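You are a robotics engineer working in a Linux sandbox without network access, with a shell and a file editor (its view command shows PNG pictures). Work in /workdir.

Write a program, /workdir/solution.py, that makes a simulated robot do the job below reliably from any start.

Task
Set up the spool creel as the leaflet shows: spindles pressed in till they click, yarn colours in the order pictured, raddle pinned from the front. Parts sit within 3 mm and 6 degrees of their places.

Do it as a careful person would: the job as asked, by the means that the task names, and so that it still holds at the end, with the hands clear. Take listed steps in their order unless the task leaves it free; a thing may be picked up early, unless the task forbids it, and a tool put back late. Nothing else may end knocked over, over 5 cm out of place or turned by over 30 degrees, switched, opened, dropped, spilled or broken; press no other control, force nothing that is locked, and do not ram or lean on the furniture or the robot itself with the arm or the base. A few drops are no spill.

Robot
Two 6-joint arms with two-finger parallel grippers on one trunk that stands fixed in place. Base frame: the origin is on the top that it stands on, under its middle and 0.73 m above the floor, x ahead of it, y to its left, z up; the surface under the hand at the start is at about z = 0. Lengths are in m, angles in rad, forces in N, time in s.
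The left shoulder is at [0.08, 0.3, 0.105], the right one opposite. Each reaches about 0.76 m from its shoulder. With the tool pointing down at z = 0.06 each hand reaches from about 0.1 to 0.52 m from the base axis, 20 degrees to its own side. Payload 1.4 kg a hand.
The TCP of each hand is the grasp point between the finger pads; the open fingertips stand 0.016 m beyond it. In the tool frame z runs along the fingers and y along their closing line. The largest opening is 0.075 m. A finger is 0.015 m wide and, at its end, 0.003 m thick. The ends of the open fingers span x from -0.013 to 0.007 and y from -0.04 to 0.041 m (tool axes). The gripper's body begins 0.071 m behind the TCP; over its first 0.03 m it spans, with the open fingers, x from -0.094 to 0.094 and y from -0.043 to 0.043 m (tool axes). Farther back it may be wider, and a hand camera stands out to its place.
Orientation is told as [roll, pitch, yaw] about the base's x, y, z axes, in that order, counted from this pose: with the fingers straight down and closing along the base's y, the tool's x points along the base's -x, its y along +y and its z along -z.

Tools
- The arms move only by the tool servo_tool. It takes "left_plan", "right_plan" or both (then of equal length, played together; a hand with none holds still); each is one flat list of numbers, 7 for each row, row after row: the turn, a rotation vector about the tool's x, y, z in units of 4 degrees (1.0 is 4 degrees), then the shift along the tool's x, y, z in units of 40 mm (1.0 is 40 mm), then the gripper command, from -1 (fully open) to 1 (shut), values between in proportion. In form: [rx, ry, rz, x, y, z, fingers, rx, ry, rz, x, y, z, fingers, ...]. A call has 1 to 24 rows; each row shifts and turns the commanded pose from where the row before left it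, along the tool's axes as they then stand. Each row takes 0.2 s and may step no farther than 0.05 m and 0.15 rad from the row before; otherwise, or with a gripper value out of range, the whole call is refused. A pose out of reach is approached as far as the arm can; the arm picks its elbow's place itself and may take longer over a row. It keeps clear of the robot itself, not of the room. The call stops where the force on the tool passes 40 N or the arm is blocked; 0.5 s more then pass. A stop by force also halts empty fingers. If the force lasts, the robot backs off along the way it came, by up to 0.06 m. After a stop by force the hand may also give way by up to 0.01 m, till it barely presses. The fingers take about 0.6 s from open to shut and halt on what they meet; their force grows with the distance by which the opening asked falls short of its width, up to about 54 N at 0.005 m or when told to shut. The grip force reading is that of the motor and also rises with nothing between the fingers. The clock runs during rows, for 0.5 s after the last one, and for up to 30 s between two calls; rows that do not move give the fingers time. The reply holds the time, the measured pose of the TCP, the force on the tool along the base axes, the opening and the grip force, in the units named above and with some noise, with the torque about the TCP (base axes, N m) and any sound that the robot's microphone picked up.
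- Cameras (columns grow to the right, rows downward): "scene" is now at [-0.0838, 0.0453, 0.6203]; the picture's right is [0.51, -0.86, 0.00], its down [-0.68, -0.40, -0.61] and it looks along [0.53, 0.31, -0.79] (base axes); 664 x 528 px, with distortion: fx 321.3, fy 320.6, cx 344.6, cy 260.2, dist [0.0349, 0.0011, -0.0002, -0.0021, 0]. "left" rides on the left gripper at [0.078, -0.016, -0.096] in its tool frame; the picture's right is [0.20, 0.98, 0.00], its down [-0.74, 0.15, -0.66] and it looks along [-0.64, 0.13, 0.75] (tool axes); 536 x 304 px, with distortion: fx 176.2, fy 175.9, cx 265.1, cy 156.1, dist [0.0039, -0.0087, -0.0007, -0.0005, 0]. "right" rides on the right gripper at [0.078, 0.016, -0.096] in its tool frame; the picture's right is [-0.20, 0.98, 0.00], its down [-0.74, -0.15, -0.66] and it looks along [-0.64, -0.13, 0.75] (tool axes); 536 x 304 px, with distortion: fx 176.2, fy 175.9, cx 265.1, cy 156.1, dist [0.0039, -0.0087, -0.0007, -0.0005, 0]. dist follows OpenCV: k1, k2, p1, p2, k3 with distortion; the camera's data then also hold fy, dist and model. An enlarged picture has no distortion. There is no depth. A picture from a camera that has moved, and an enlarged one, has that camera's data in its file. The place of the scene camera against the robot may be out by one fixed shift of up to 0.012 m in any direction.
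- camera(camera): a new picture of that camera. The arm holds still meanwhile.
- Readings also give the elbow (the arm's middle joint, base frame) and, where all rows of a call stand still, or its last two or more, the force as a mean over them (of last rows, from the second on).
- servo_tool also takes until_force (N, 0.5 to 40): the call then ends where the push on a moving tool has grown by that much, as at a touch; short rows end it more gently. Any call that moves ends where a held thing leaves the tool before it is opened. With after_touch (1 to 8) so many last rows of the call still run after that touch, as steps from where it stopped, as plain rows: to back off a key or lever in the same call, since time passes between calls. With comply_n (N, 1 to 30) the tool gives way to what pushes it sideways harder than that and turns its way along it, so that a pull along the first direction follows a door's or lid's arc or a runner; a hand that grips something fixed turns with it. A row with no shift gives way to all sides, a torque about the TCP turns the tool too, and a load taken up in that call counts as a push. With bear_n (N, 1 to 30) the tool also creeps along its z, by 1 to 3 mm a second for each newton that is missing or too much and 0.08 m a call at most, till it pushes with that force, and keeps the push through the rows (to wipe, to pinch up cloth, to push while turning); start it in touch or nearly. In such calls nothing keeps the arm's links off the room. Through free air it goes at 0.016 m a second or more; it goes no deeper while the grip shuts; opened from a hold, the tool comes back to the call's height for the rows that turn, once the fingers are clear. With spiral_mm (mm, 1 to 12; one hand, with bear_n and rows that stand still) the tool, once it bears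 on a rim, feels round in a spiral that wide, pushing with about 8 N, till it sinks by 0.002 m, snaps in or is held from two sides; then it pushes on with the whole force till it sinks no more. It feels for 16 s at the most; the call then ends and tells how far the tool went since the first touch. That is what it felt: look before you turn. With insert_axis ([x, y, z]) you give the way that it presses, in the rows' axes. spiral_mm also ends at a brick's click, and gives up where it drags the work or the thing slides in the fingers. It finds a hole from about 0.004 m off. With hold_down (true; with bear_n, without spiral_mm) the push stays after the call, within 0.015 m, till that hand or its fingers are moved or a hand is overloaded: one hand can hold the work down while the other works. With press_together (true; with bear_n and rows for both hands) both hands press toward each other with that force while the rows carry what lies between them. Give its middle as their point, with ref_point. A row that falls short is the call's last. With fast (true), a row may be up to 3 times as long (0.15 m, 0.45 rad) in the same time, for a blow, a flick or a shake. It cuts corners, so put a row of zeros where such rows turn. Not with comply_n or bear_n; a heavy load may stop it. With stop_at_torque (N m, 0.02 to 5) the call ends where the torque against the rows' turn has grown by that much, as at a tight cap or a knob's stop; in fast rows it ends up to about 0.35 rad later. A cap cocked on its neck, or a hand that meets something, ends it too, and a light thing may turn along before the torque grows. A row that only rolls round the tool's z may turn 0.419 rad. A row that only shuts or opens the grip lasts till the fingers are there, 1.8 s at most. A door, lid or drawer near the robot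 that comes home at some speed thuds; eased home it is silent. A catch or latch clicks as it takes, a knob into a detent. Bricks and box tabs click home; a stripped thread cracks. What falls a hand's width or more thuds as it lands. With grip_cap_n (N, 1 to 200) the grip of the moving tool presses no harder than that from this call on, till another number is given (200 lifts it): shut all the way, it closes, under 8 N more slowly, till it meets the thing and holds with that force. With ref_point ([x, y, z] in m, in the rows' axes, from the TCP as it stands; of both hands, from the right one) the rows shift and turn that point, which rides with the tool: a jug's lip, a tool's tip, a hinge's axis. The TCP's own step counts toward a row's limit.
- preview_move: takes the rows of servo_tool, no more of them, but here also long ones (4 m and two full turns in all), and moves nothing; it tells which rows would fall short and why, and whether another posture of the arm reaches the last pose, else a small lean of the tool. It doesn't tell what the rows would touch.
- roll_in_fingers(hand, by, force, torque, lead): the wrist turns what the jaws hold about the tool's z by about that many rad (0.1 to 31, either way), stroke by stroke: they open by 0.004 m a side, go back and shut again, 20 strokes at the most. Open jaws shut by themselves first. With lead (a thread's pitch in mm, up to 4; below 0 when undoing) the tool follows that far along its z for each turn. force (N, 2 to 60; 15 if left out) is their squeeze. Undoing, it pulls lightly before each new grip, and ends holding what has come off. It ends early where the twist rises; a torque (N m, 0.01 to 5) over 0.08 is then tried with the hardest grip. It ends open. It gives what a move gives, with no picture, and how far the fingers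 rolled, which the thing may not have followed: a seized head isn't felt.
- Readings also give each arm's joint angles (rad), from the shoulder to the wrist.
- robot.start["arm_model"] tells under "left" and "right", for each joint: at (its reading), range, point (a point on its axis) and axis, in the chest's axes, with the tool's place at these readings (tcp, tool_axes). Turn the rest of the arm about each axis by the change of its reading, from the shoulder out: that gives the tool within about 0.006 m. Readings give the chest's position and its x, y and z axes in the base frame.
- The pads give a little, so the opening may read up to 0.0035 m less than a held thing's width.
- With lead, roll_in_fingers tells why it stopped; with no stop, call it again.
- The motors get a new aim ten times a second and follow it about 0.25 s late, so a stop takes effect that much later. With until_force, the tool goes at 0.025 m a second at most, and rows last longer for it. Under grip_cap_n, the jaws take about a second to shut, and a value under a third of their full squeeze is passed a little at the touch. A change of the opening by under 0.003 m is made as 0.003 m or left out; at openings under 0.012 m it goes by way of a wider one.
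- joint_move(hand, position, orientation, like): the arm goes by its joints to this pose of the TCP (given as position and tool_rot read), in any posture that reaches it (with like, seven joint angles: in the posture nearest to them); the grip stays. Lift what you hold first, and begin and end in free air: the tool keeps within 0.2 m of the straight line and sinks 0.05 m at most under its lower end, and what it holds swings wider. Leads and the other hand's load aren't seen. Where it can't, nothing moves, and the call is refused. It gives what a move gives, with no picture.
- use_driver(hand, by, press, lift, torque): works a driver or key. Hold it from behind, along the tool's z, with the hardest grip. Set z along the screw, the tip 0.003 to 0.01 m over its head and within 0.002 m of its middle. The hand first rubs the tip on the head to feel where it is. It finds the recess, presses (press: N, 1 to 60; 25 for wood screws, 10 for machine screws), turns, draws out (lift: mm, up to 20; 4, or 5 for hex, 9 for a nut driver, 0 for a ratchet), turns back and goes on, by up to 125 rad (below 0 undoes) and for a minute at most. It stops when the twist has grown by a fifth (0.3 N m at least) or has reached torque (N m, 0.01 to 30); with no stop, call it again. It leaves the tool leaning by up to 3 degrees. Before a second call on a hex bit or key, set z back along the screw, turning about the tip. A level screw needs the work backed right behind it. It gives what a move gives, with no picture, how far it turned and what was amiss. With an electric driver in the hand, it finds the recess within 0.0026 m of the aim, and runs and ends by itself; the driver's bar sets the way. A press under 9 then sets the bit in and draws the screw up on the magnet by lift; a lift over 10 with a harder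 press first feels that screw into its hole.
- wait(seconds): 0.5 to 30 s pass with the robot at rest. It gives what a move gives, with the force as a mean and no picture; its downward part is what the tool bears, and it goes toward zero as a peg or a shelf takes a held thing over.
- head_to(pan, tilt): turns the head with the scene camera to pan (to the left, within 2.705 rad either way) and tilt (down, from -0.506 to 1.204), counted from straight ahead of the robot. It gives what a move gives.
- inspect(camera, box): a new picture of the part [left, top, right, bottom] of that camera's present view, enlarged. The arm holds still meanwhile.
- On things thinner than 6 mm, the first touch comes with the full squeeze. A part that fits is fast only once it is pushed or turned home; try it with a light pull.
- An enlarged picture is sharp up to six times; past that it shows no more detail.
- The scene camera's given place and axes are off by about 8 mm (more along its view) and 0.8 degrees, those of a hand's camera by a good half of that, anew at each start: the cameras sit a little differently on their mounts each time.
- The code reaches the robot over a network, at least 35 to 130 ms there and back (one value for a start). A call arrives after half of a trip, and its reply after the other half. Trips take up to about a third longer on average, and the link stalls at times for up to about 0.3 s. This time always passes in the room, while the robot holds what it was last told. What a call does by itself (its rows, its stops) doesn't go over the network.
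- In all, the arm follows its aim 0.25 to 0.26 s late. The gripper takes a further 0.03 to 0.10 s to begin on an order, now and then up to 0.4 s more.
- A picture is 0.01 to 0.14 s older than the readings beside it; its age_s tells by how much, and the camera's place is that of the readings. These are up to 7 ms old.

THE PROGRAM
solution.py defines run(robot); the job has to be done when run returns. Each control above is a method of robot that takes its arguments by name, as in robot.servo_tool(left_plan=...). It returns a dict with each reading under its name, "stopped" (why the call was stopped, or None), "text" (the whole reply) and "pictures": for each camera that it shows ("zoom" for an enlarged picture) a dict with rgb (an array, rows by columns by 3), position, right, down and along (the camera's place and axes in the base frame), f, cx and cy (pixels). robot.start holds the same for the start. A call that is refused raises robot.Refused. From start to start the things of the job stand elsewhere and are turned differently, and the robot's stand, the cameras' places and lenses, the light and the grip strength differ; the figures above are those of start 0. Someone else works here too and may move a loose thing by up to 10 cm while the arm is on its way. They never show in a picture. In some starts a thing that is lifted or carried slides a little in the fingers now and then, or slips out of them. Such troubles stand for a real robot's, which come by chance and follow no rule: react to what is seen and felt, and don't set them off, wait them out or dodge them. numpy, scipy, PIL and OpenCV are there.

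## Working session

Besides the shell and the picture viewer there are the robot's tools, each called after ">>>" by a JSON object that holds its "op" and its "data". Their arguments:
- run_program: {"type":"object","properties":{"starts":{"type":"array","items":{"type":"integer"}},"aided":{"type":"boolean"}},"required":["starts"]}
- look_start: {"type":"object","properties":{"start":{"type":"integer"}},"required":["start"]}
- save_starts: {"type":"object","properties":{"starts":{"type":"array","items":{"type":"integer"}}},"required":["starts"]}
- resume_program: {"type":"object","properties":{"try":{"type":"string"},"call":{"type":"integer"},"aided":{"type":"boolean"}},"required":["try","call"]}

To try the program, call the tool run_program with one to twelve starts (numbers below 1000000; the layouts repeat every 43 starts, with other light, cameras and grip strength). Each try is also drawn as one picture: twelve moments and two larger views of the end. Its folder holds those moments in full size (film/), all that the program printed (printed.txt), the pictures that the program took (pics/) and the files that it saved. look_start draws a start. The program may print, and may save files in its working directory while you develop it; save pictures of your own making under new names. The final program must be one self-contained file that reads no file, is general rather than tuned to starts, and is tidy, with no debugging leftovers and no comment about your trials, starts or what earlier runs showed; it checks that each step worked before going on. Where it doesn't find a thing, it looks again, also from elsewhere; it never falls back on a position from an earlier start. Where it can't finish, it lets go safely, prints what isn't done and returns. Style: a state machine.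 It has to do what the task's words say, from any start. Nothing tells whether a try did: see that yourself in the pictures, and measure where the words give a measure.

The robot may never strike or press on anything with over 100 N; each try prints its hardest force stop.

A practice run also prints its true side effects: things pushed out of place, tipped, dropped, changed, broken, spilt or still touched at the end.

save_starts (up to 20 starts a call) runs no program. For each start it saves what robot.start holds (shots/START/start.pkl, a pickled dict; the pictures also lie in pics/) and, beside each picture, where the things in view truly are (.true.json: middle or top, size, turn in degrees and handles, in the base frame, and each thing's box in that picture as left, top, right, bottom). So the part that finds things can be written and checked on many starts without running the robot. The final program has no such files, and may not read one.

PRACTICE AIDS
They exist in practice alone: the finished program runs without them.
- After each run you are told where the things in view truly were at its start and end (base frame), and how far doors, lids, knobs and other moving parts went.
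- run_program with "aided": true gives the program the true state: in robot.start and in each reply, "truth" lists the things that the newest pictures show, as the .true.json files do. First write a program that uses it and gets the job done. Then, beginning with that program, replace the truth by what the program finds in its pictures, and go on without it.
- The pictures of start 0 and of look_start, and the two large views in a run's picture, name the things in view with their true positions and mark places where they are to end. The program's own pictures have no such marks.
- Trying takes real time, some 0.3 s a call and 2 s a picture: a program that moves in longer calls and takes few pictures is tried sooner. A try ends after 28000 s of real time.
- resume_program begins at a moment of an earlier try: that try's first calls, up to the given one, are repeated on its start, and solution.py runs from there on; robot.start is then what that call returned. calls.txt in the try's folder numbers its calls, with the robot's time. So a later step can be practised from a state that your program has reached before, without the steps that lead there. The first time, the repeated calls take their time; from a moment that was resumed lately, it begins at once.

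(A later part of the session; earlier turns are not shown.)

```bash
cd /workdir; cat src/f_plan.py src/g_look.py src/i_seat.py
```

```text
# ----------------------------------------------------------------------------------------------
# Planning: how to hold a part, and ways that keep clear of everything
# ----------------------------------------------------------------------------------------------

FAR = 0.03
STANDOFF = 0.05
SLACK = 0.018
RELEASE = 0.008
MAST = Shape().rod((0, 0), 2, 0, 0.06, 0.06).rod((0, 0), 2, 0, 0.55, 0.032)
TUCKED = np.array([0, -0.25, 0.05, 1.3, 0, 0])

Place = collections.namedtuple("Place", "pose way seat")
Way = collections.namedtuple("Way", "cost risk clear vias")
Hold = collections.namedtuple("Hold", "arm grasp cost tool")


class Room:
    """Everything that an arm has to keep clear of."""

    def __init__(self, arms):
        self.arms, self.things, self.clutter = arms, [], None
        self.random = np.random.default_rng(0)

    def shows(self, view, points, skip=()):
        """Tells for each point whether the view has it in plain sight."""
        local = apply(inverse(view.eye), points)
        shown = (local[:, 2] > 0.02) & view.inside(view.pixels(local))
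        solids = [(thing.kind.shape, thing.pose) for thing in self.things if thing not in skip]
        for arm in self.arms:
            own = norm(arm.eye()[:3, 3] - view.eye[:3, 3]) < 0.03
            solids += zip([*LINKS[:-1], gripper_shape(arm.opening) if own else LINKS[-1]], arm.links())
        for shape, placed in solids:
            back = inverse(placed)
            shown[shown] = shape.first_hit(apply(back, view.eye[:3, 3]), apply(back, points[shown]), 0.002) > 1
        return shown

    def of(self, kind):
        return [thing for thing in self.things if thing.kind is kind]

    def crowded(self, thing, depth, skip=()):
        """Tells whether a thing would reach that deep into another one."""
        points = apply(thing.pose, thing.kind.core)
        return any(np.sort(other.kind.shape.distance(apply(inverse(other.pose), points)))[4] < -depth
                   for other in self.things if other not in (thing, thing.base, *skip))

    def clearance(self, arm, q, opening, load=None, skip=(), seats=()):
        """Least distance of the arm from anything, for each row of q. load is a kind and its grip.

        Things in skip are left out, and the load may touch its seats and the table that they are on.
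        The other arm is parked: only one arm at a time leaves its parking place.
        """
        links = arm.links(q)
        sets = [(5, finger_balls(opening)), (5, arm.balls)]
        if load:
            sets.append((5, np.c_[apply(load[1], load[0].balls[:, :3]), load[0].balls[:, 3]]))
        sets += list(LINK_BALLS.items())
        points = np.concatenate([balls[:, :3] @ links[:, k, :3, :3].transpose(0, 2, 1) + links[:, k, None, :3, 3] for k, balls in sets], 1)
        radii = np.concatenate([balls[:, 3] for _, balls in sets])
        ends = np.cumsum([len(balls) for _, balls in sets])
        own = np.ones(len(radii), bool)
        own[ends[1]:ends[2]] = not load
        least = np.minimum(np.where(own | (not seats), points[..., 2] - radii, FAR).min(1), FAR)

        wrist_out = ((links[:, 4, :3, 3] - links[:, 0, :3, 3]) * links[:, 0, :3, 0]).sum(1)
        least, hand = np.minimum(least, wrist_out - 0.02), ends[2 if load else 1]
        for k in (0, 1):
            local = (points[:, :hand] - links[:, k, None, :3, 3]) @ links[:, k, :3, :3]
            near = np.flatnonzero((norm(local[..., :2], -1) < 0.13).ravel())
            np.minimum.at(least, near // hand, LINKS[k].distance(local.reshape(-1, 3)[near]) - radii[near % hand])

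        others = [(thing.kind.shape, thing.pose, thing in seats) for thing in self.things if thing not in skip]
        others += [(shape, link, False) for other in self.arms if other is not arm for shape, link in zip(LINKS, other.links(other.parked))]
        flat, count = points.reshape(-1, 3), len(radii)
        for shape, placed, seat in others + [(MAST, np.eye(4), False)]:
            corners = apply(placed, shape.corners())
            near = np.arange(len(flat))
            for axis in (1, 0, 2):
                values, reach = flat[near, axis], radii[near % count] + FAR
                near = near[(values > corners[:, axis].min() - reach) & (values < corners[:, axis].max() + reach)]
            near = near[own[near % count]] if seat else near
            if len(near):
                np.minimum.at(least, near // count, shape.distance(apply(inverse(placed), flat[near])) - radii[near % count])
        if self.clutter:
            least = np.minimum(least, (self.clutter.distance(flat).reshape(-1, count) - radii).min(1).clip(0.004))
        return least

    def holds(self, arm, part, grasp, place, grip, opening):
        """Tool poses that hold the part at a place, one for each turn that looks alike, and their costs."""
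        grip = inverse(grasp.tool) if grip is None else grip
        tools = place.pose @ part.kind.turns @ inverse(grip)
        backed = np.stack([tools @ pose(-EZ * STANDOFF * share) for share in (0, 0.3, 0.6, 1)], 1)
        lifted = np.stack([tools + pose(place.way * share) - np.eye(4) for share in (0, 0.3, 0.6, 1)], 1)
        q = arm.joints(np.concatenate([backed, lifted], 1))
        room = joint_room(q).min(1)
        costs = np.full(len(tools), np.inf)
        good = (room > 0.04) & (np.nan_to_num(q[..., 2], nan=-9).min(1) > -1.05) & (np.abs(np.diff(q[:, :4], axis=1)).max((1, 2)) < 0.5)
        if good.any():
            empty = self.clearance(arm, q[good, :4].reshape(-1, 6), opening, skip=[part])
            laden = self.clearance(arm, q[good, 4:].reshape(-1, 6), grasp.width, (part.kind, grip), [part], place.seat)
            clear = np.minimum(empty, laden).reshape(-1, 4).min(1)
            at = q[good, 0]
            costs[good] = np.where(clear > 0.0015, 0.012 / (clear.clip(0) + 0.001), np.inf) + 0.06 / room[good].clip(0, 0.3) \
                + 0.15 * at[:, 5] ** 2 + 0.4 * at[:, 4] ** 2 + 0.5 * np.minimum(at[:, 2] + 0.3, 0) ** 2
        return tools, costs

    def hold(self, arm, part, grasp, place, picking=False, grip=None):
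        """The best way to hold the part at a place with a grasp; its cost is infinite if there is none."""
        tools, costs = self.holds(arm, part, grasp, place, grip, grasp.width + (SLACK if picking else RELEASE))
        return Hold(arm, grasp, costs.min(), tools[costs.argmin()])

    def viewpoints(self, arm, target, distance):
        """Joint angles at which the hand's camera has a point in plain view, the handiest first."""
        seat = arm.seat()
        ahead = seat[:3, 3] + distance * unit(np.array([-0.4, -0.3 * np.sign(seat[1, 3]), 1]))
        outward = np.arctan2(*(target - arm.stand[:3, 3])[1::-1])
        tools = np.array([pose(target, turn(EZ * (outward + yaw * DEG)) @ turn(-EY * tilt * DEG) @ DOWN) @ pose(-ahead)
                          for yaw in range(-120, 121, 20) for tilt in range(-45, 61, 15)])
        q = arm.joints(tools)
        q = q[(joint_room(q) > 0.1) & (tools[:, 2, 3] > (0.18 if arm.held else 0.13))]
        q = q[self.clearance(arm, q, arm.opening, arm.load, [arm.held]) > 0.02] if len(q) else q
        return q[np.argsort(0.3 * q[:, 5] ** 2 + q[:, 4] ** 2 + 0.1 / joint_room(q).clip(0, 0.4))]

    @staticmethod
    def raised(arm, q, height):
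        """Joint angles with the tool so much higher, leaning outward as far as it needs to."""
        tool = shifted(arm.tool(q), EZ * height)
        across = np.array([np.sin(q[0]), -np.cos(q[0]), 0])
        found = arm.joints(np.array([nudged(tool, np.r_[0, 0, 0, across * lean]) for lean in np.arange(0, 1.2, 0.1)]))
        return next((row for row in found if joint_room(row) > 0.04), q)

    def way(self, arm, goal, opening):
        """Joint angles to pass through so as to reach the goal, or None."""
        start, load, skip = arm.q, arm.load, [arm.held]
        ends = np.array([start, goal])
        end_room, end_at = self.clearance(arm, ends, opening, load, skip), arm.tool(ends)[:, :3, 3]
        lowest = np.vstack([apply(arm.grip, arm.held.kind.corners) if load else np.zeros((0, 3)), [EZ * FINGERTIP]])

        def heights(q):
            tools = arm.tool(q)
            return (lowest @ tools[:, 2, :3].T + tools[:, 2, 3]).min(0)

        def judge(vias):
            legs = list(itertools.pairwise([start, *vias, goal]))
            lengths = [np.abs((b - a) * (0.5, 0.5, 0.4, 0.25, 0.2, 0.15)).sum() for a, b in legs]
            q = np.vstack([np.linspace(a, b, int(length / 0.025) + 3) for (a, b), length in zip(legs, lengths)])
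            away, clear = arm.tool(q)[:, None, :3, 3] - end_at, self.clearance(arm, q, opening, load, skip)
            short, too_short = (np.maximum(np.minimum(most, (end_room + growth * norm(away, -1)).min(1) - 0.003) - clear, 0)
                                for most, growth in ((0.022, 0.2), (0.013, 0.06)))
            low = np.minimum(0.1, (heights(ends) + norm(away[..., :2], -1)).min(1) - 0.01) - heights(q)
            risk = 8 * max(low.max(), 0) + 30 * short.sum() + 5 * too_short.any()
            return Way(sum(lengths) + 0.1 * len(vias) + risk, risk, not too_short.any(), vias)

        def tucked(q):
            return np.r_[q[0], TUCKED[1:]]

        ups = [[self.raised(arm, q, height) for height in (0.05, 0.1, 0.15)] for q in ends]
        choices = [[q] for q in ups[0] + ups[1]] + [[a, b] for a in ups[0] for b in ups[1]]
        choices += [[ups[0][k], tucked(start), tucked(goal), ups[1][k]] for k in (0, 1)]
        choices += [[ups[0][1], tucked((start + goal) / 2), ups[1][1]]]
        ways = [judge([])]
        if ways[0].cost > 0.3:
            ways += map(judge, choices)
        for attempt in range(300):
            ways.sort(key=lambda way: way.cost)
            if ways[0].clear and ways[0].risk < 0.15 + 0.02 * attempt:
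                return [*ways[0].vias, goal]
            vias = np.array([start, *ways[self.random.integers(min(4, len(ways)))].vias, goal])
            if len(vias) == 2 or (len(vias) < 7 and self.random.random() < 0.3):
                k = self.random.integers(1, len(vias))
                vias = np.insert(vias, k, self.raised(arm, (vias[k - 1] + vias[k]) / 2, self.random.uniform(0, 0.08)), 0)
            else:
                vias += self.random.normal(0, self.random.choice((0.05, 0.2)), vias.shape) * (self.random.random((len(vias), 1)) < 0.5)
            ways.append(judge(list(np.clip(vias[1:-1], JOINT_LOW + 0.1, JOINT_HIGH - 0.05))))
        return None


# ----------------------------------------------------------------------------------------------
# Measuring things whose place is roughly known
# ----------------------------------------------------------------------------------------------


def sliding(thing, shift, spin=0.0):
    """Spreads of a thing that may lie elsewhere on its level and be turned on it. The raddle's rests raise it a little."""
    upright = thing.kind.round and abs(thing.pose[2, 2]) > 0.9
    return np.array([shift, shift, 0.0015 * (thing.kind is RADDLE), 0, 0, 0 if upright else spin])


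def wobbling(shift, lean):
    """Spreads of a thing that may be off in every way."""
    return np.array([shift] * 3 + [lean] * 3)


class Sight:
    """One picture, fitted to the camera's error, the loose things' poses and the grip of a held one.

    loose maps things to their spreads in the room's axes, gripped are those of the held part in
    the tool's axes, and marks are things whose poses are taken as known.
    """

    def __init__(self, room, camera, views, loose=None, gripped=None, marks=None, steady=False, unseen=()):
        self.camera, self.views, self.view, self.loose = camera, views, views[0], dict(loose or {})
        self.held = camera.held if gripped is not None else None
        self.marks = [t for t in room.things if t.kind in FIXTURES] if marks is None else marks
        self.eye = camera.eye()
        spreads = list(self.loose.values()) + ([gripped] if self.held else [])
        self.used = np.r_[np.ones(6), *spreads] > 0
        covariance = np.diag(np.r_[np.zeros(6), *spreads] ** 2)
        covariance[:6, :6] = camera.spread() * (1e-4 if steady else 1)
        if self.held and gripped[0] < 0.003:
            ray = unit(camera.grip[:3, 3] - camera.seat()[:3, 3])
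            across = np.eye(3) - 0.97 * np.outer(ray, ray)
            covariance[-6:-3, -6:-3] = across @ covariance[-6:-3, -6:-3] @ across
        self.covariance = covariance[self.used][:, self.used]

        back = inverse(self.eye)
        self.hiders = [(t, t.kind.shape, back @ t.pose, 0.0002) for t in room.things if t not in unseen and self.shows(t.corners())]
        for arm in room.arms:
            if arm is camera:
                self.hiders.append((arm, gripper_shape(arm.opening), inverse(arm.seat()), 0.0005))
            else:
                self.hiders += [(arm, shape, back @ link, 0.004) for shape, link in zip(LINKS, arm.links())
                                if self.shows(apply(link, shape.corners()))]
        self.things = list(self.loose) + ([self.held] if self.held else []) + [t for t in self.marks if t not in self.loose and self.shows(t.corners())]
        self.fit, self.support, self.count = None, {}, {}

    def shows(self, corners):
        local = apply(inverse(self.eye), corners)
        pixels = self.view.pixels(local)
        return local[:, 2].max() > 0 and (pixels.max(0) > -20).all() and (pixels.min(0) < self.view.size + 20).all()

    def state(self, x):
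        """The camera's pose, the loose things' poses and the grip at the parameters x."""
        steps = np.zeros(len(self.used))
        steps[self.used] = x
        steps = steps.reshape(-1, 6)
        poses = {t: nudged(t.pose @ pose(t.pivot), step) @ pose(-t.pivot) for t, step in zip(self.loose, steps[1:])}
        grip = self.held and nudged(pose(PAD), steps[-1]) @ pose(-PAD) @ self.camera.grip
        return nudged(self.eye, steps[0]), poses, grip

    def scene(self, x):
        eye, poses, grip = self.state(x)
        placed = {t: inverse(eye) @ poses.get(t, t.pose) for t in self.things}
        if self.held:
            placed[self.held] = inverse(self.camera.seat()) @ grip
        return [(view, t.kind.shape, placed[t], [(shape, placed.get(owner, at), grow) for owner, shape, at, grow in self.hiders if owner is not t])
                for view in self.shown for t in self.things]

    def run(self):
        if not self.things:
            return self
        self.shown, spread = self.views[:1], 0.0
        for x in np.linalg.cholesky(self.covariance).T:
            moves = [self.view.pixels(apply(a[2], t.kind.middle)) - self.view.pixels(apply(b[2], t.kind.middle))
                     for t, a, b in zip(self.things, self.scene(0.01 * x), self.scene(0 * x))]
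            spread = spread + (norm(np.array(moves), 1) / 0.01) ** 2
        reach = np.clip(2.5 * np.sqrt(np.min(spread) if not self.loose and not self.held else np.max(spread[:len(self.loose) + bool(self.held)])), 8, 70)
        self.fit = Fit(self.scene, self.covariance).run(int(reach), 12 if reach < 20 else 40)
        self.support, self.count = dict(zip(self.things, self.fit.support)), dict(zip(self.things, self.fit.counts))
        if len(self.views) > 1:
            self.shown = self.views
            self.fit = Fit(self.scene, self.covariance, self.fit.x).run(8, 0)
        trace_sight(self, reach)  #DEV
        return self

    def share(self, thing):
        """How much of a thing is in the picture and not hidden."""
        whole = visible_edges(None, thing.kind.shape, inverse(self.eye) @ thing.pose)[0]
        return self.count.get(thing, 0) / max(len(whole), 1)

    def sees(self, thing):
        return self.count.get(thing, 0) >= 12 and self.support[thing] >= (0.4 if thing.kind is PIN else 0.55)

    def misses(self, thing):
        """Tells whether a thing that ought to show well doesn't."""
        return self.count.get(thing, 0) >= 40 and self.support[thing] < 0.4 and (thing.kind is BOARD or self.share(thing) > 0.6)

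    def agrees(self):
        """Tells whether the picture bears out most of what is known."""
        return sum(self.support[t] * self.count[t] for t in self.things) > max(60, 0.55 * sum(self.count.values()))

    def keep(self):
        """Takes over what the fit has found."""
        eye, poses, grip = self.state(self.fit.x)
        self.camera.learn(self.fit.x[:6], self.fit.covariance[:6, :6])
        for view in self.views:
            view.eye = eye
        for thing, placed in poses.items():
            thing.pose = placed
        if self.held:
            self.camera.grip = grip
        if self.camera.held:
            self.camera.held.pose = self.camera.tool() @ self.camera.grip


# ----------------------------------------------------------------------------------------------
# Where the parts go
# ----------------------------------------------------------------------------------------------

class Seat:
    """A place on the base for a part. under lists the seats of the parts that it goes onto."""

    def __init__(self, name, kind, board, spot, under=(), colour=None):
        self.name, self.kind, self.board, self.spot, self.under, self.colour = name, kind, board, spot, under, colour
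        self.part, self.spin, self.setbacks = None, np.eye(4), 0

    def takes(self, part):
        return part.kind is self.kind and part.colour == self.colour and not part.home

    def loose(self):
        """The seated parts that it goes onto, with how far they may be from where they were seen last."""
        return {seat.part: np.array([0.0002] * 3 + [0.008, 0.008, 0 if seat.kind.round else 0.01]) for seat in self.under[:1] if self.kind is not RADDLE}

    def pose(self):
        """The part's pose at home, moved over to the spindle's tip or the post's hole as they truly stand."""
        home = self.board.pose @ self.spot @ self.spin
        if self.kind is SPOOL:
            return shifted(home, (apply(self.under[0].part.pose, EZ * 0.106) - apply(home, EZ * 0.08)) * (1, 1, 0))
        if self.kind is PIN:
            return shifted(home, apply(self.under[0].part.pose, EZ * POST_EYE) - apply(home, EZ * 0.02))
        return home

    def place(self):
        home = self.pose()
        return Place(home, home[:3, 2] * (self.kind.mouths[0] + 0.015), [self.board] + [seat.part for seat in self.under])


def seats_as_pictured(board, colours):
    """The seats for each step of the leaflet; within a step, those farthest from the robot come first."""
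    holes = np.argsort(-HOLES[:, 0], kind="stable")
    spindles = [Seat(f"spindle {k + 1}", SPINDLE, board, pose((*HOLES[k], 0.01))) for k in holes]
    spools = [Seat(f"{colours[k]} spool", SPOOL, board, pose((*HOLES[k], 0.036)), [under], colours[k]) for k, under in zip(holes, spindles)]
    posts = [Seat(f"{side} post", POST, board, pose((*at, 0.008))) for side, at in zip(("left", "right"), SOCKETS)]
    raddle = Seat("raddle", RADDLE, board, pose((SOCKETS[0, 0], 0, 0.061)), posts)
    pins = [Seat(f"{side} pin", PIN, board, post.spot @ pose((0.02, 0, POST_EYE), turn(-EY * np.pi / 2)), [post, raddle])
            for side, post in zip(("left", "right"), posts)]
    return [spindles, spools, posts, [raddle], pins]


def source_of(part, room):
    """The place that a part is taken from: out of a fixture along its own z, else straight up."""
    way = part.pose[:3, 2] * (part.kind.mouths[0] + 0.01) if part.base else EZ * 0.027
    return Place(part.pose, way, room.things)


def stopovers(part, room):
    """Free places on the table where a part can be put down to be taken anew, the nearest first."""
    spots = table_grid((0.3, 0), 0.8, 0.04).reshape(-1, 3)
    reach = np.min([np.abs(norm(spots - arm.stand[:3, 3], 1) - 0.33) for arm in room.arms], 0)
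    space = np.min([thing.kind.shape.distance(apply(inverse(thing.pose), spots)) for thing in room.things if thing is not part]
                   + [room.clutter.distance(spots + EZ * 0.02), spots[:, 0] - 0.03], 0) - norm(part.kind.corners[-1] - part.kind.middle)
    merit = np.minimum(space, 0.08) - 0.4 * reach - 0.1 * norm(spots - part.middle, 1)
    chosen = []
    for k in np.argsort(-merit):
        if space[k] > 0.015 and len(chosen) < 4 and all(norm(spots[k] - other) > 0.1 for other in chosen):
            chosen.append(spots[k])
    for spot, rest in itertools.product(chosen, part.kind.rests):
        upright = rest[2, 2] > 0.9
        for yaw in range(0, 360 // len(part.kind.turns) if upright else 360, 30):
            placed = pose(spot, turn(EZ * yaw * DEG)) @ shifted(rest, -apply(rest, part.kind.middle) * (1, 1, 0))
            yield Place(placed, EZ * 0.027, [part])
```

```bash
cd /workdir; cat src/h_find.py src/j_skills.py
```

```text
# ----------------------------------------------------------------------------------------------
# Finding things whose place is not known
# ----------------------------------------------------------------------------------------------

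DIRECTIONS = 12


def edge_strengths(rgb):
    """How clear an edge is at each pixel, and the angle of its normal."""
    xx = xy = yy = level = 0
    for channel in cv2.split(rgb):
        smooth = cv2.GaussianBlur(channel.astype(np.float32), (0, 0), 0.6)
        across, down = (cv2.Sobel(smooth, -1, *order, scale=0.25) for order in ((1, 0), (0, 1)))
        xx, xy, yy, level = xx + across * across, xy + across * down, yy + down * down, level + smooth / 3
    slope = np.sqrt((xx + yy + np.hypot(xx - yy, 2 * xy)) / 2) / (level + 50)
    return np.dstack([np.clip((slope - 0.04) / 0.14, 0, 1), np.arctan2(2 * xy, xx - yy) / 2])


def edge_maps(rgb):
    """For each direction, how much more clearly than round about an edge runs near each pixel."""
    clear, angle = cv2.split(in_bands(edge_strengths, rgb))
    maps = np.zeros((DIRECTIONS, *np.add(clear.shape, 2)), np.int8)
    for k in range(DIRECTIONS):
        near = cv2.dilate(clear * np.exp(-8 * np.sin(angle - k * np.pi / DIRECTIONS) ** 2), np.ones((3, 3)))
        maps[k, 1:-1, 1:-1] = 100 * (near - 0.6 * cv2.GaussianBlur(near, (0, 0), 6))
    return maps


def in_bands(function, rows):
    """Applies a function to a long array bit by bit, which spares memory."""
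    return np.concatenate([function(band) for band in np.array_split(rows, 12)])


def table_grid(centre, radius, step):
    """A square of points on the table, row by row."""
    ticks = np.arange(-int(radius / step), int(radius / step) + 1) * step
    return np.stack(np.meshgrid(centre[0] + ticks, centre[1] + ticks, [0.0], indexing="ij"), -1)[:, :, 0]


def tint(colours, table):
    """Redness, blueness and lightness of colours, counted from the table's."""
    red, green, blue = np.moveaxis(np.log((colours + np.float32(4)) / np.float32(table + 4)), -1, 0)
    return np.stack([red - green, blue - green, (red + green) / 2], -1)


def tint_miss(seen, wanted):
    """How far tints are from the nearest wanted one, where 1 is as far as light and shade can take them."""
    least = np.float32(np.inf)
    for one in np.float32(wanted):
        weights = np.float32([1, 0.7, 0.22]) / (0.1 + 0.25 * norm(one[:2]))
        least = np.minimum(least, np.square(seen - one) @ np.square(weights))
    return np.sqrt(least)


def yarn_of(seen):
    return min(YARNS, key=lambda name: tint_miss(seen, [YARNS[name]]))


class Scan:
    """Searches a view, round about a point of the table, for things that rest on a level."""

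    def __init__(self, room, camera, view, centre, radius):
        self.room, self.camera, self.view, self.centre, self.radius = room, camera, view, centre, radius
        self.edges, self.likeness = {}, {}
        points = table_grid(centre, max(radius, 0.2), 0.015).reshape(-1, 3)
        colours = view.sample(view.project(points[room.shows(view, points)]))
        wooden = colours[(colours[:, 0] > 1.1 * colours[:, 1]) & (colours[:, 1] > 1.25 * colours[:, 2])]
        self.table = np.median(wooden, 0) if len(wooden) else view.rgb.mean((0, 1))

    def tints_at(self, points):
        return tint(self.view.sample(self.view.project(points)), self.table)

    def tints_of(self, thing, skip=()):
        points = apply(thing.pose, thing.kind.core)
        shown = self.room.shows(self.view, points, [thing, *skip])
        return self.tints_at(points[shown] if shown.any() else points)

    def scores(self, kind, placed, offsets):
        """How well a kind's edges and colours meet those in the view, for a pose shifted by each of the offsets."""
        view, back = self.view, inverse(self.view.eye)
        depth = apply(back @ placed, kind.middle)[2]
        points, tangents = visible_edges(None, kind.shape, back @ placed, most=70)
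        if depth < 0.05 or len(points) < 12:
            return np.zeros(len(offsets))
        scale = 0.5 ** (max(0, round(2 * np.log2(view.f * kind.grain / depth / 3))) / 2)
        if (scale, kind) not in self.likeness:
            small = cv2.resize(view.rgb, None, fx=scale, fy=scale, interpolation=cv2.INTER_AREA)
            self.edges[scale] = self.edges[scale] if scale in self.edges else edge_maps(small)
            self.likeness = {key: image for key, image in self.likeness.items() if key[1] is kind}
            self.likeness[scale, kind] = np.pad(in_bands(lambda band: np.exp(-tint_miss(tint(band, self.table), kind.tints) ** 2), small), 1)

        def cells(points):
            x, y, z = (apply(back @ placed, points).T[:, None] + (offsets @ back[:3, :3].T).T[..., None]).astype(np.float32)
            z = view.f * scale / np.maximum(z, 0.02)
            return tuple(np.clip(v * z + (middle + 0.5) * scale + 1, 0, size - 1).astype(int)
                         for v, middle, size in zip((y, x), view.centre[::-1], self.edges[scale].shape[1:]))

        _, normals = edge_normals(view, back @ placed, points, tangents)
        directions = np.round(np.arctan2(normals[:, 1], normals[:, 0]) * DIRECTIONS / np.pi).astype(int) % DIRECTIONS
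        return self.edges[scale][(directions, *cells(points))].mean(1) / 100 * np.sqrt(self.likeness[scale, kind][cells(kind.core[:24])].mean(1))

    def guesses(self, kind):
        """Poses at which a kind may rest, on the table or on the base, the likeliest first."""
        found, grid = [], table_grid(self.centre, self.radius, kind.grain)
        on_board = np.zeros(grid.shape[:2], bool)
        for board in self.room.of(BOARD) if kind in PARTS else ():
            on_board = (np.abs(apply(inverse(board.pose), grid)[..., :2]) < BOARD.shape.high[:2]).all(-1)
        for rest, raised in itertools.product(kind.rests, np.unique(on_board)):
            rest = shifted(rest, EZ * BOARD_TOP * raised)
            middle = apply(rest, kind.middle)
            reach = norm(apply(rest, kind.corners)[:, :2] - middle[:2], 1).max()
            alike = cv2.medianBlur(np.uint8(tint_miss(self.tints_at(grid + EZ * middle[2]), kind.tints) < 0.8), 3)
            spots = grid[(cv2.dilate(alike, np.ones((5, 5))) > 0) & (grid[..., 0] > -0.1) & (on_board == raised)]
            spots = spots[self.room.shows(self.view, spots + EZ * middle[2]) | (reach > 0.1)]
            cells = np.unique(np.round(spots / max(0.08, 2 * reach)), axis=0, return_inverse=True)[1].ravel()
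            upright = abs(rest[2, 2]) > 0.8
            period = 2 * np.pi / (len(kind.turns) if upright else 1)
            count = 1 if upright and kind.round else int(period * reach / kind.grain / 1.2)
            for yaw, cell in itertools.product(np.arange(count) * period / count, np.unique(cells)):
                if kind not in (BOARD, LEAFLET, BLOCK) or abs(wrapped(yaw)) < 0.8:
                    here = spots[cells == cell]
                    placed = pose(here.mean(0), turn(EZ * yaw)) @ shifted(rest, -middle * (1, 1, 0))
                    scores = self.scores(kind, placed, here - here.mean(0))
                    found += [(scores[k], shifted(placed, here[k] - here.mean(0))) for k in np.argsort(-scores)[:6]]
        chosen = []
        for score, placed in sorted(found, key=lambda entry: -entry[0])[:1000]:
            near = [other for other in chosen if norm(apply(placed, kind.middle) - apply(other, kind.middle)) < 0.025]
            if score > 0.15 and len(near) < 2 and len(chosen) < 40 and not any(kind.alike(placed, other, 2 * kind.grain) for other in near):
                chosen.append(placed)
        return chosen

    def confirm(self, kind, guess, base=None, old=None):
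        """Fits a kind near a guess; returns the thing and how well it shows. old is a thing that it may be."""
        thing, room = Thing(kind, guess), self.room
        thing.sit_in(base)
        family = [other for other in room.things if old and old in (other, other.base)]
        if room.crowded(thing, 0.006, family):
            return thing, 0.0
        shift = 0.002 if base else kind.grain
        spreads = sliding(thing, shift, 2 * shift / norm(kind.corners[-1] - kind.middle))
        sight = Sight(room, self.camera, [self.view], {thing: spreads}, marks=[], steady=bool(room.things), unseen=family).run()
        thing.pose = sight.state(sight.fit.x)[1][thing]
        tints = self.tints_of(thing, family)
        thing.colour = yarn_of(np.median(tints, 0)) if kind is SPOOL else None
        alike = (tint_miss(tints, [YARNS[thing.colour]] if thing.colour else kind.tints) < 1).mean()
        from_behind = kind is LEAFLET and apply(inverse(thing.pose), self.view.eye[:3, 3])[0] > -0.1
        if room.crowded(thing, 0.002, family) or sight.share(thing) < 0.4 or from_behind:
            return thing, 0.0
        return thing, sight.support[thing] * min(1, 0.4 + alike)

    def find(self, kind, most, old=None):
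        """Yields up to so many things of a kind, those that show best first, each one after the last is in the room."""
        slots = [(base.pose @ slot, base) for base in self.room.things for part, slot in base.kind.slots if part is kind]
        for guesses in (slots, None):
            if guesses is None and most > 0:
                guesses = [(guess, None) for guess in self.guesses(kind)]
            while guesses and most > 0:
                rated = sorted((self.confirm(kind, guess, base, old) for guess, base in guesses), key=lambda entry: -entry[1])
                thing, rating = rated[0]
                trace_found(thing, rating)  #DEV
                if rating < (0.55 if thing.base or old else 0.68 if kind in PARTS else 0.62):
                    break
                yield thing
                most -= 1
                guesses = [(other.pose, other.base) for other, rating in rated[1:] if rating > 0.4]

    def read_leaflet(self, leaflet):
        """The yarn colours that the leaflet's view from above has at the base's holes, or None."""
        angles = np.arange(12) * np.pi / 6
        discs = on_leaflet((HOLES[:, None] + 0.015 * np.c_[np.cos(angles), np.sin(angles)]).reshape(-1, 2))
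        margin = on_leaflet(np.c_[np.full(9, 0.13), np.linspace(-0.15, 0.15, 9)])
        points = apply(leaflet.pose, np.vstack([discs, margin]))
        if not self.room.shows(self.view, points, [leaflet]).all():
            return None
        tints = self.tints_at(points)
        printed = np.median(tints[:len(discs)].reshape(len(HOLES), -1, 3), 1) - np.median(tints[len(discs):], 0)
        real = PAPER + printed * (1.45, 1.45, 1.1)
        colours = [yarn_of(one) for one in real]
        note('leaflet', colours, tint_miss(real, SPOOL.tints))  #DEV
        return colours if len(set(colours)) == len(HOLES) and tint_miss(real, SPOOL.tints).max() < 1.5 else None


class Clutter:
    """How near points are to whatever stands on the table and is no part of the kit."""

    STEP, LEVELS = 0.01, 24

    def __init__(self, scan):
        room, view = scan.room, scan.view
        scan.edges.clear()
        grid = table_grid(scan.centre, scan.radius + 0.1, self.STEP)
        columns = (grid[:, :, None] + np.outer(np.arange(self.LEVELS) * self.STEP, EZ)).reshape(-1, 3)
        strange = cv2.dilate(in_bands(lambda band: self.unlike_table(tint(band, scan.table)), view.smooth), np.ones((9, 9)))
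        solid = in_bands(lambda points: (view.sample(view.project(points), strange) > 0) & room.shows(view, points), columns)
        solid = np.cumprod(solid.reshape(-1, self.LEVELS), 1) > 0
        feet = grid.reshape(-1, 3)
        solid[(feet[:, 0] < 0.1) | ~solid[:, 2]] = False
        for arm in room.arms:
            solid[norm(feet - arm.stand[:3, 3], 1) < 0.13] = False
        for thing in room.things:
            solid[thing.kind.shape.distance(apply(inverse(thing.pose), feet)) < 0.025] = False
        solid[0, 0] = True
        self.origin = grid[0, 0]
        self.distances = ndimage.distance_transform_edt(~solid.reshape(*grid.shape[:2], -1)) * self.STEP

    @staticmethod
    def unlike_table(tints):
        contrast = cv2.morphologyEx(tints[..., 2], cv2.MORPH_GRADIENT, np.ones((3, 3)))
        return np.uint8((norm(tints[..., :2], -1) > 0.25) | (contrast > 0.25))

    def distance(self, points):
        cells = np.clip(np.round((points - self.origin) / self.STEP).astype(int), 0, np.array(self.distances.shape) - 1)
        return self.distances[tuple(cells.T)] + norm(points - self.origin - cells * self.STEP, 1) - self.STEP


# ----------------------------------------------------------------------------------------------
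# Handling one part with one arm
# ----------------------------------------------------------------------------------------------

FIRM_GRIP = np.array([0.001, 0.0003, 0.001, 0.005, 0.015, 0.005])
LOOSE_GRIP = np.array([0.004, 0.0005, 0.004, 0.01, 0.08, 0.02])
SLIPPED_GRIP = np.array([0.008, 0.0005, 0.012, 0.015, 0.25, 0.03])


class Hand:
    """The skills of an arm that is guided by its own camera. refuge is the last pose at which it was clear."""

    def __init__(self, room, arm):
        self.room, self.arm, self.refuge = room, arm, None

    def travel(self, goal, opening=None):
        arm = self.arm
        opening = arm.asked if opening is None else opening
        way = self.room.way(arm, goal, arm.opening if arm.held else max(opening, arm.opening))
        if way is None:
            raise Setback("there is no clear way")
        self.refuge = None
        arm.sweep(*way, opening=opening)
        self.refuge = arm.tool()

    def get_clear(self):
        """Backs out of whatever the hand has got into; returns the part that has left its fingers, if one has."""
        arm, slipped = self.arm, None
        if arm.held:
            arm.set_fingers(0, free=False)
            if arm.opening < 0.003:
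                slipped, arm.held = arm.held, None
        if self.refuge is not None and norm(gap(arm.tool(), self.refuge)[:3]) > 0.004:
            arm.slide(self.refuge, 0.005)
        return slipped

    def views(self, close):
        return [self.arm.picture(), self.arm.picture_of(close)]

    def measure(self, part, shifts, near=()):
        """Measures a part that stands or lies up to about so far from its known place, and those near it."""
        views = self.views(part.corners())
        for shift in shifts:
            loose = {thing: sliding(thing, shift, min(20 * shift, 0.15)) for thing in (part, *near)}
            sight = Sight(self.room, self.arm, views, loose).run()
            missed = [thing for thing in near if sight.misses(thing)] if sight.sees(part) else [part]
            if not missed:
                sight.keep()
                return sight
        raise Lost(missed[0])

    def size_up(self, part):
        """Measures a part and its neighbours before the fingers go between them."""
        near = [thing for thing in self.room.things
                if thing is not part and thing.kind in PARTS and not thing.base and norm(thing.middle - part.middle) < 0.16]
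        self.measure(part, (0.003, 0.01), near)

    def check_grip(self, close=None, loose=None, board=None):
        """Measures how the held part sits in the fingers, along with the things on the base that it is to meet."""
        arm, part, loose = self.arm, self.arm.held, loose or {}
        if arm.opening < 0.003:
            raise Lost(part)
        views = self.views(part.corners() if close is None else close)
        for grip in (FIRM_GRIP, LOOSE_GRIP, SLIPPED_GRIP):
            sight = Sight(self.room, arm, views, loose, grip, board and [board]).run()
            if board and sight.misses(board):
                raise Lost(board)
            if sight.sees(part):
                return sight.keep()
        raise Setback(f"the {part.name} doesn't show in the fingers")

    def grasp(self, part, grasp, source):
        """From the standoff, closes on the part and takes it out of its place."""
        arm, tool = self.arm, grasp.tool
        arm.settle(part.pose @ tool @ pose(-EZ * 0.022), within=0.002, calls=2)
        self.measure(part, (0.001, 0.004))
        for _ in range(4):
            arm.settle(part.pose @ tool, PAD, 0.001, calls=3)
            self.measure(part, (0.001, 0.004))
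            miss = gap(pose(PAD), inverse(arm.tool()) @ part.pose @ tool @ pose(PAD))
            if norm(miss[:3]) < 0.0015 and norm(miss[3:]) < 0.03:
                break
        note('pre-close', miss * 1000, part.local[:3, 3] * 1000 if part.base else '')  #DEV
        arm.set_fingers(0, free=False, grip_cap_n=part.kind.squeeze)
        if not -0.005 < arm.opening - grasp.width < 0.002:
            self.let_go(grasp.width + SLACK)
            raise Lost(part)
        part.sit_in(None)
        arm.held, arm.grip = part, nudged(pose(PAD), miss * (1, 0, 1, 0, 1, 0)) @ pose(-PAD) @ inverse(tool)
        g0 = arm.grip  #DEV
        self.refuge = shifted(arm.tool(), source.way)
        if arm.slide(self.refuge, 0.005)["stopped"]:
            raise Setback(f"the {part.name} doesn't come free")
        self.check_grip()
        note('grip off', gap(g0, arm.grip) * 1000, 'w', arm.opening * 1000)  #DEV

    def let_go(self, opening):
        """Opens the fingers and backs them off."""
        self.arm.set_fingers(opening)
        self.arm.held, self.refuge = None, self.arm.tool() @ pose(-EZ * STANDOFF)
        self.arm.slide(self.refuge)

    def set_down(self, goal, opening):
        """Lowers the held part onto the table at a pose and lets go of it."""
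        arm, part = self.arm, self.arm.held
        self.check_grip()
        arm.settle(shifted(goal, EZ * 0.005) @ inverse(arm.grip), part.kind.middle @ arm.grip[:3, :3].T + arm.grip[:3, 3], 0.002)
        arm.slide(shifted(arm.tool(), -EZ * 0.008), 0.002, free=False)
        arm.relax()
        self.let_go(opening)
        part.pose = goal
        self.measure(part, (0.003, 0.01))

    def offset(self, goal):
        """Where the held part's feet are, in the frame of its goal."""
        part = self.arm.held
        return apply(inverse(goal) @ part.pose, part.kind.feet) - part.kind.feet

    def hover(self, seat, height, within, aside=(0, 0)):
        """Holds the part at a height over its seat, by sight."""
        arm, part = self.arm, self.arm.held
        for _ in range(4):
            arm.settle(seat.pose() @ pose((*aside, height)) @ inverse(arm.grip), arm.grip[:3, 3], within,
                       0.005 if len(part.kind.feet) > 1 else 0.015, 4)
            self.watch(seat)
            if norm(self.offset(seat.pose())[:, :2] - aside, 1).max() < 1.5 * within:
                return

    def watch(self, seat):
        part = self.arm.held
        close = apply(part.pose, part.kind.corners.clip((-0.02, -0.08, 0), (0.02, 0.08, 0.03)))
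        self.check_grip(np.vstack([close, apply(seat.pose(), [EZ * part.kind.mouths[0]])]), seat.loose(), seat.board)
        note('   at', (self.offset(seat.pose()) * 1000).ravel(), gap(np.eye(4), inverse(seat.pose()) @ part.pose)[3:] / DEG, 'F', self.arm.force)  #DEV

    def stir(self, seat, mouth):
        """Lowers the part through a mouth, circling lightly so that it finds its way in."""
        arm, kind, goal = self.arm, self.arm.held.kind, seat.pose()
        shares = np.minimum(np.arange(1, 25) / 20, 1)
        angles, widths = 2 * np.pi * 3 * shares, np.sqrt(np.sin(np.pi * shares).clip(0))
        heights = 0.001 - (kind.lead + 0.003) * shares - np.r_[np.zeros(20), 0.001, 0.002, 0.002, 0.002]
        heights += mouth - self.offset(goal)[:, 2].mean()
        steps = np.hstack([np.outer(values, goal[:3, 2]) for values in (heights, kind.stir[2] * widths * np.sin(1.6 * angles))])
        shifts = (kind.stir[:2] * widths[:, None] * np.c_[np.cos(angles), np.sin(angles)]) @ goal[:3, :2].T
        arm.steer(arm.grip[:3, 3], steps, shifts, free=False)

    def enter(self, seat, mouth):
        """Brings the part through a mouth, which it meets at that height over its seat.

        The camera judges distance least well, so the attempts spread along its line of sight.
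        """
        arm, kind = self.arm, self.arm.held.kind
        ray = unit(-apply(inverse(seat.pose()), arm.eye()[:3, 3])[:2])
        for attempt, farther in enumerate((0, 1, -1, 2, 0, -2, 1, -1)):
            self.hover(seat, mouth + 0.003, 0.0007, 0.0013 * farther * ray)
            self.stir(seat, mouth)
            self.watch(seat)
            above = self.offset(seat.pose())[:, 2].max() - mouth
            note('RES', kind.name, attempt, 'above %.1f' % (above * 1000), 'IN' if above < -kind.lead - 0.0015 else 'OUT')  #DEV
            if above < -kind.lead - 0.0015:
                return
            arm.slide(shifted(arm.tool(), seat.pose()[:3, 2] * 0.005), 0.003)
        raise Setback(f"the {arm.held.name} doesn't go in")

    def insert(self, seat):
        """From above its seat, puts the held part in and presses it home."""
        arm, kind = self.arm, self.arm.held.kind
        self.watch(seat)
        arm.clicked = False
        for mouth in kind.mouths:
            self.enter(seat, mouth)
        goal = seat.pose()
        home = shifted(arm.tool(), -goal[:3, 2] * self.offset(goal)[:, 2].mean())
        arm.slide(home, 0.005, free=False)
        if not arm.clicked:
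            arm.press(home, arm.grip[:3, 3], -goal[:3, 2], kind.push)
        arm.relax()
        if not arm.clicked:
            self.watch(seat)
            if kind is SPINDLE or self.offset(seat.pose())[:, 2].max() > 0.006:
                raise Setback(f"the {arm.held.name} doesn't go home")

    def check_seated(self, seat, part):
        """Measures a part that has been let go; tells whether it is home."""
        views, along = self.views(part.corners()), np.abs(seat.pose()[:3, 2]).round()
        part.pose = seat.pose()
        for shift in (0.0007, 0.004):
            spreads = np.r_[np.maximum(shift, 0.003 * along), 15 * shift * (1 - part.kind.round * along)]
            sight = Sight(self.room, self.arm, views, {part: spreads, **seat.loose()}, marks=[seat.board]).run()
            if sight.sees(part):
                sight.keep()
                miss = apply(inverse(seat.pose()) @ part.pose, part.kind.feet) - part.kind.feet
                note('FINAL', part.name, miss.ravel() * 1000, gap(seat.pose(), part.pose)[3:] / DEG)  #DEV
                return np.abs(miss).max() < 0.003 and miss[:, 2].max() < 0.002 and angle_between(part.pose[:3, 2], seat.pose()[:3, 2]) < 5 * DEG
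        raise Lost(part)
```

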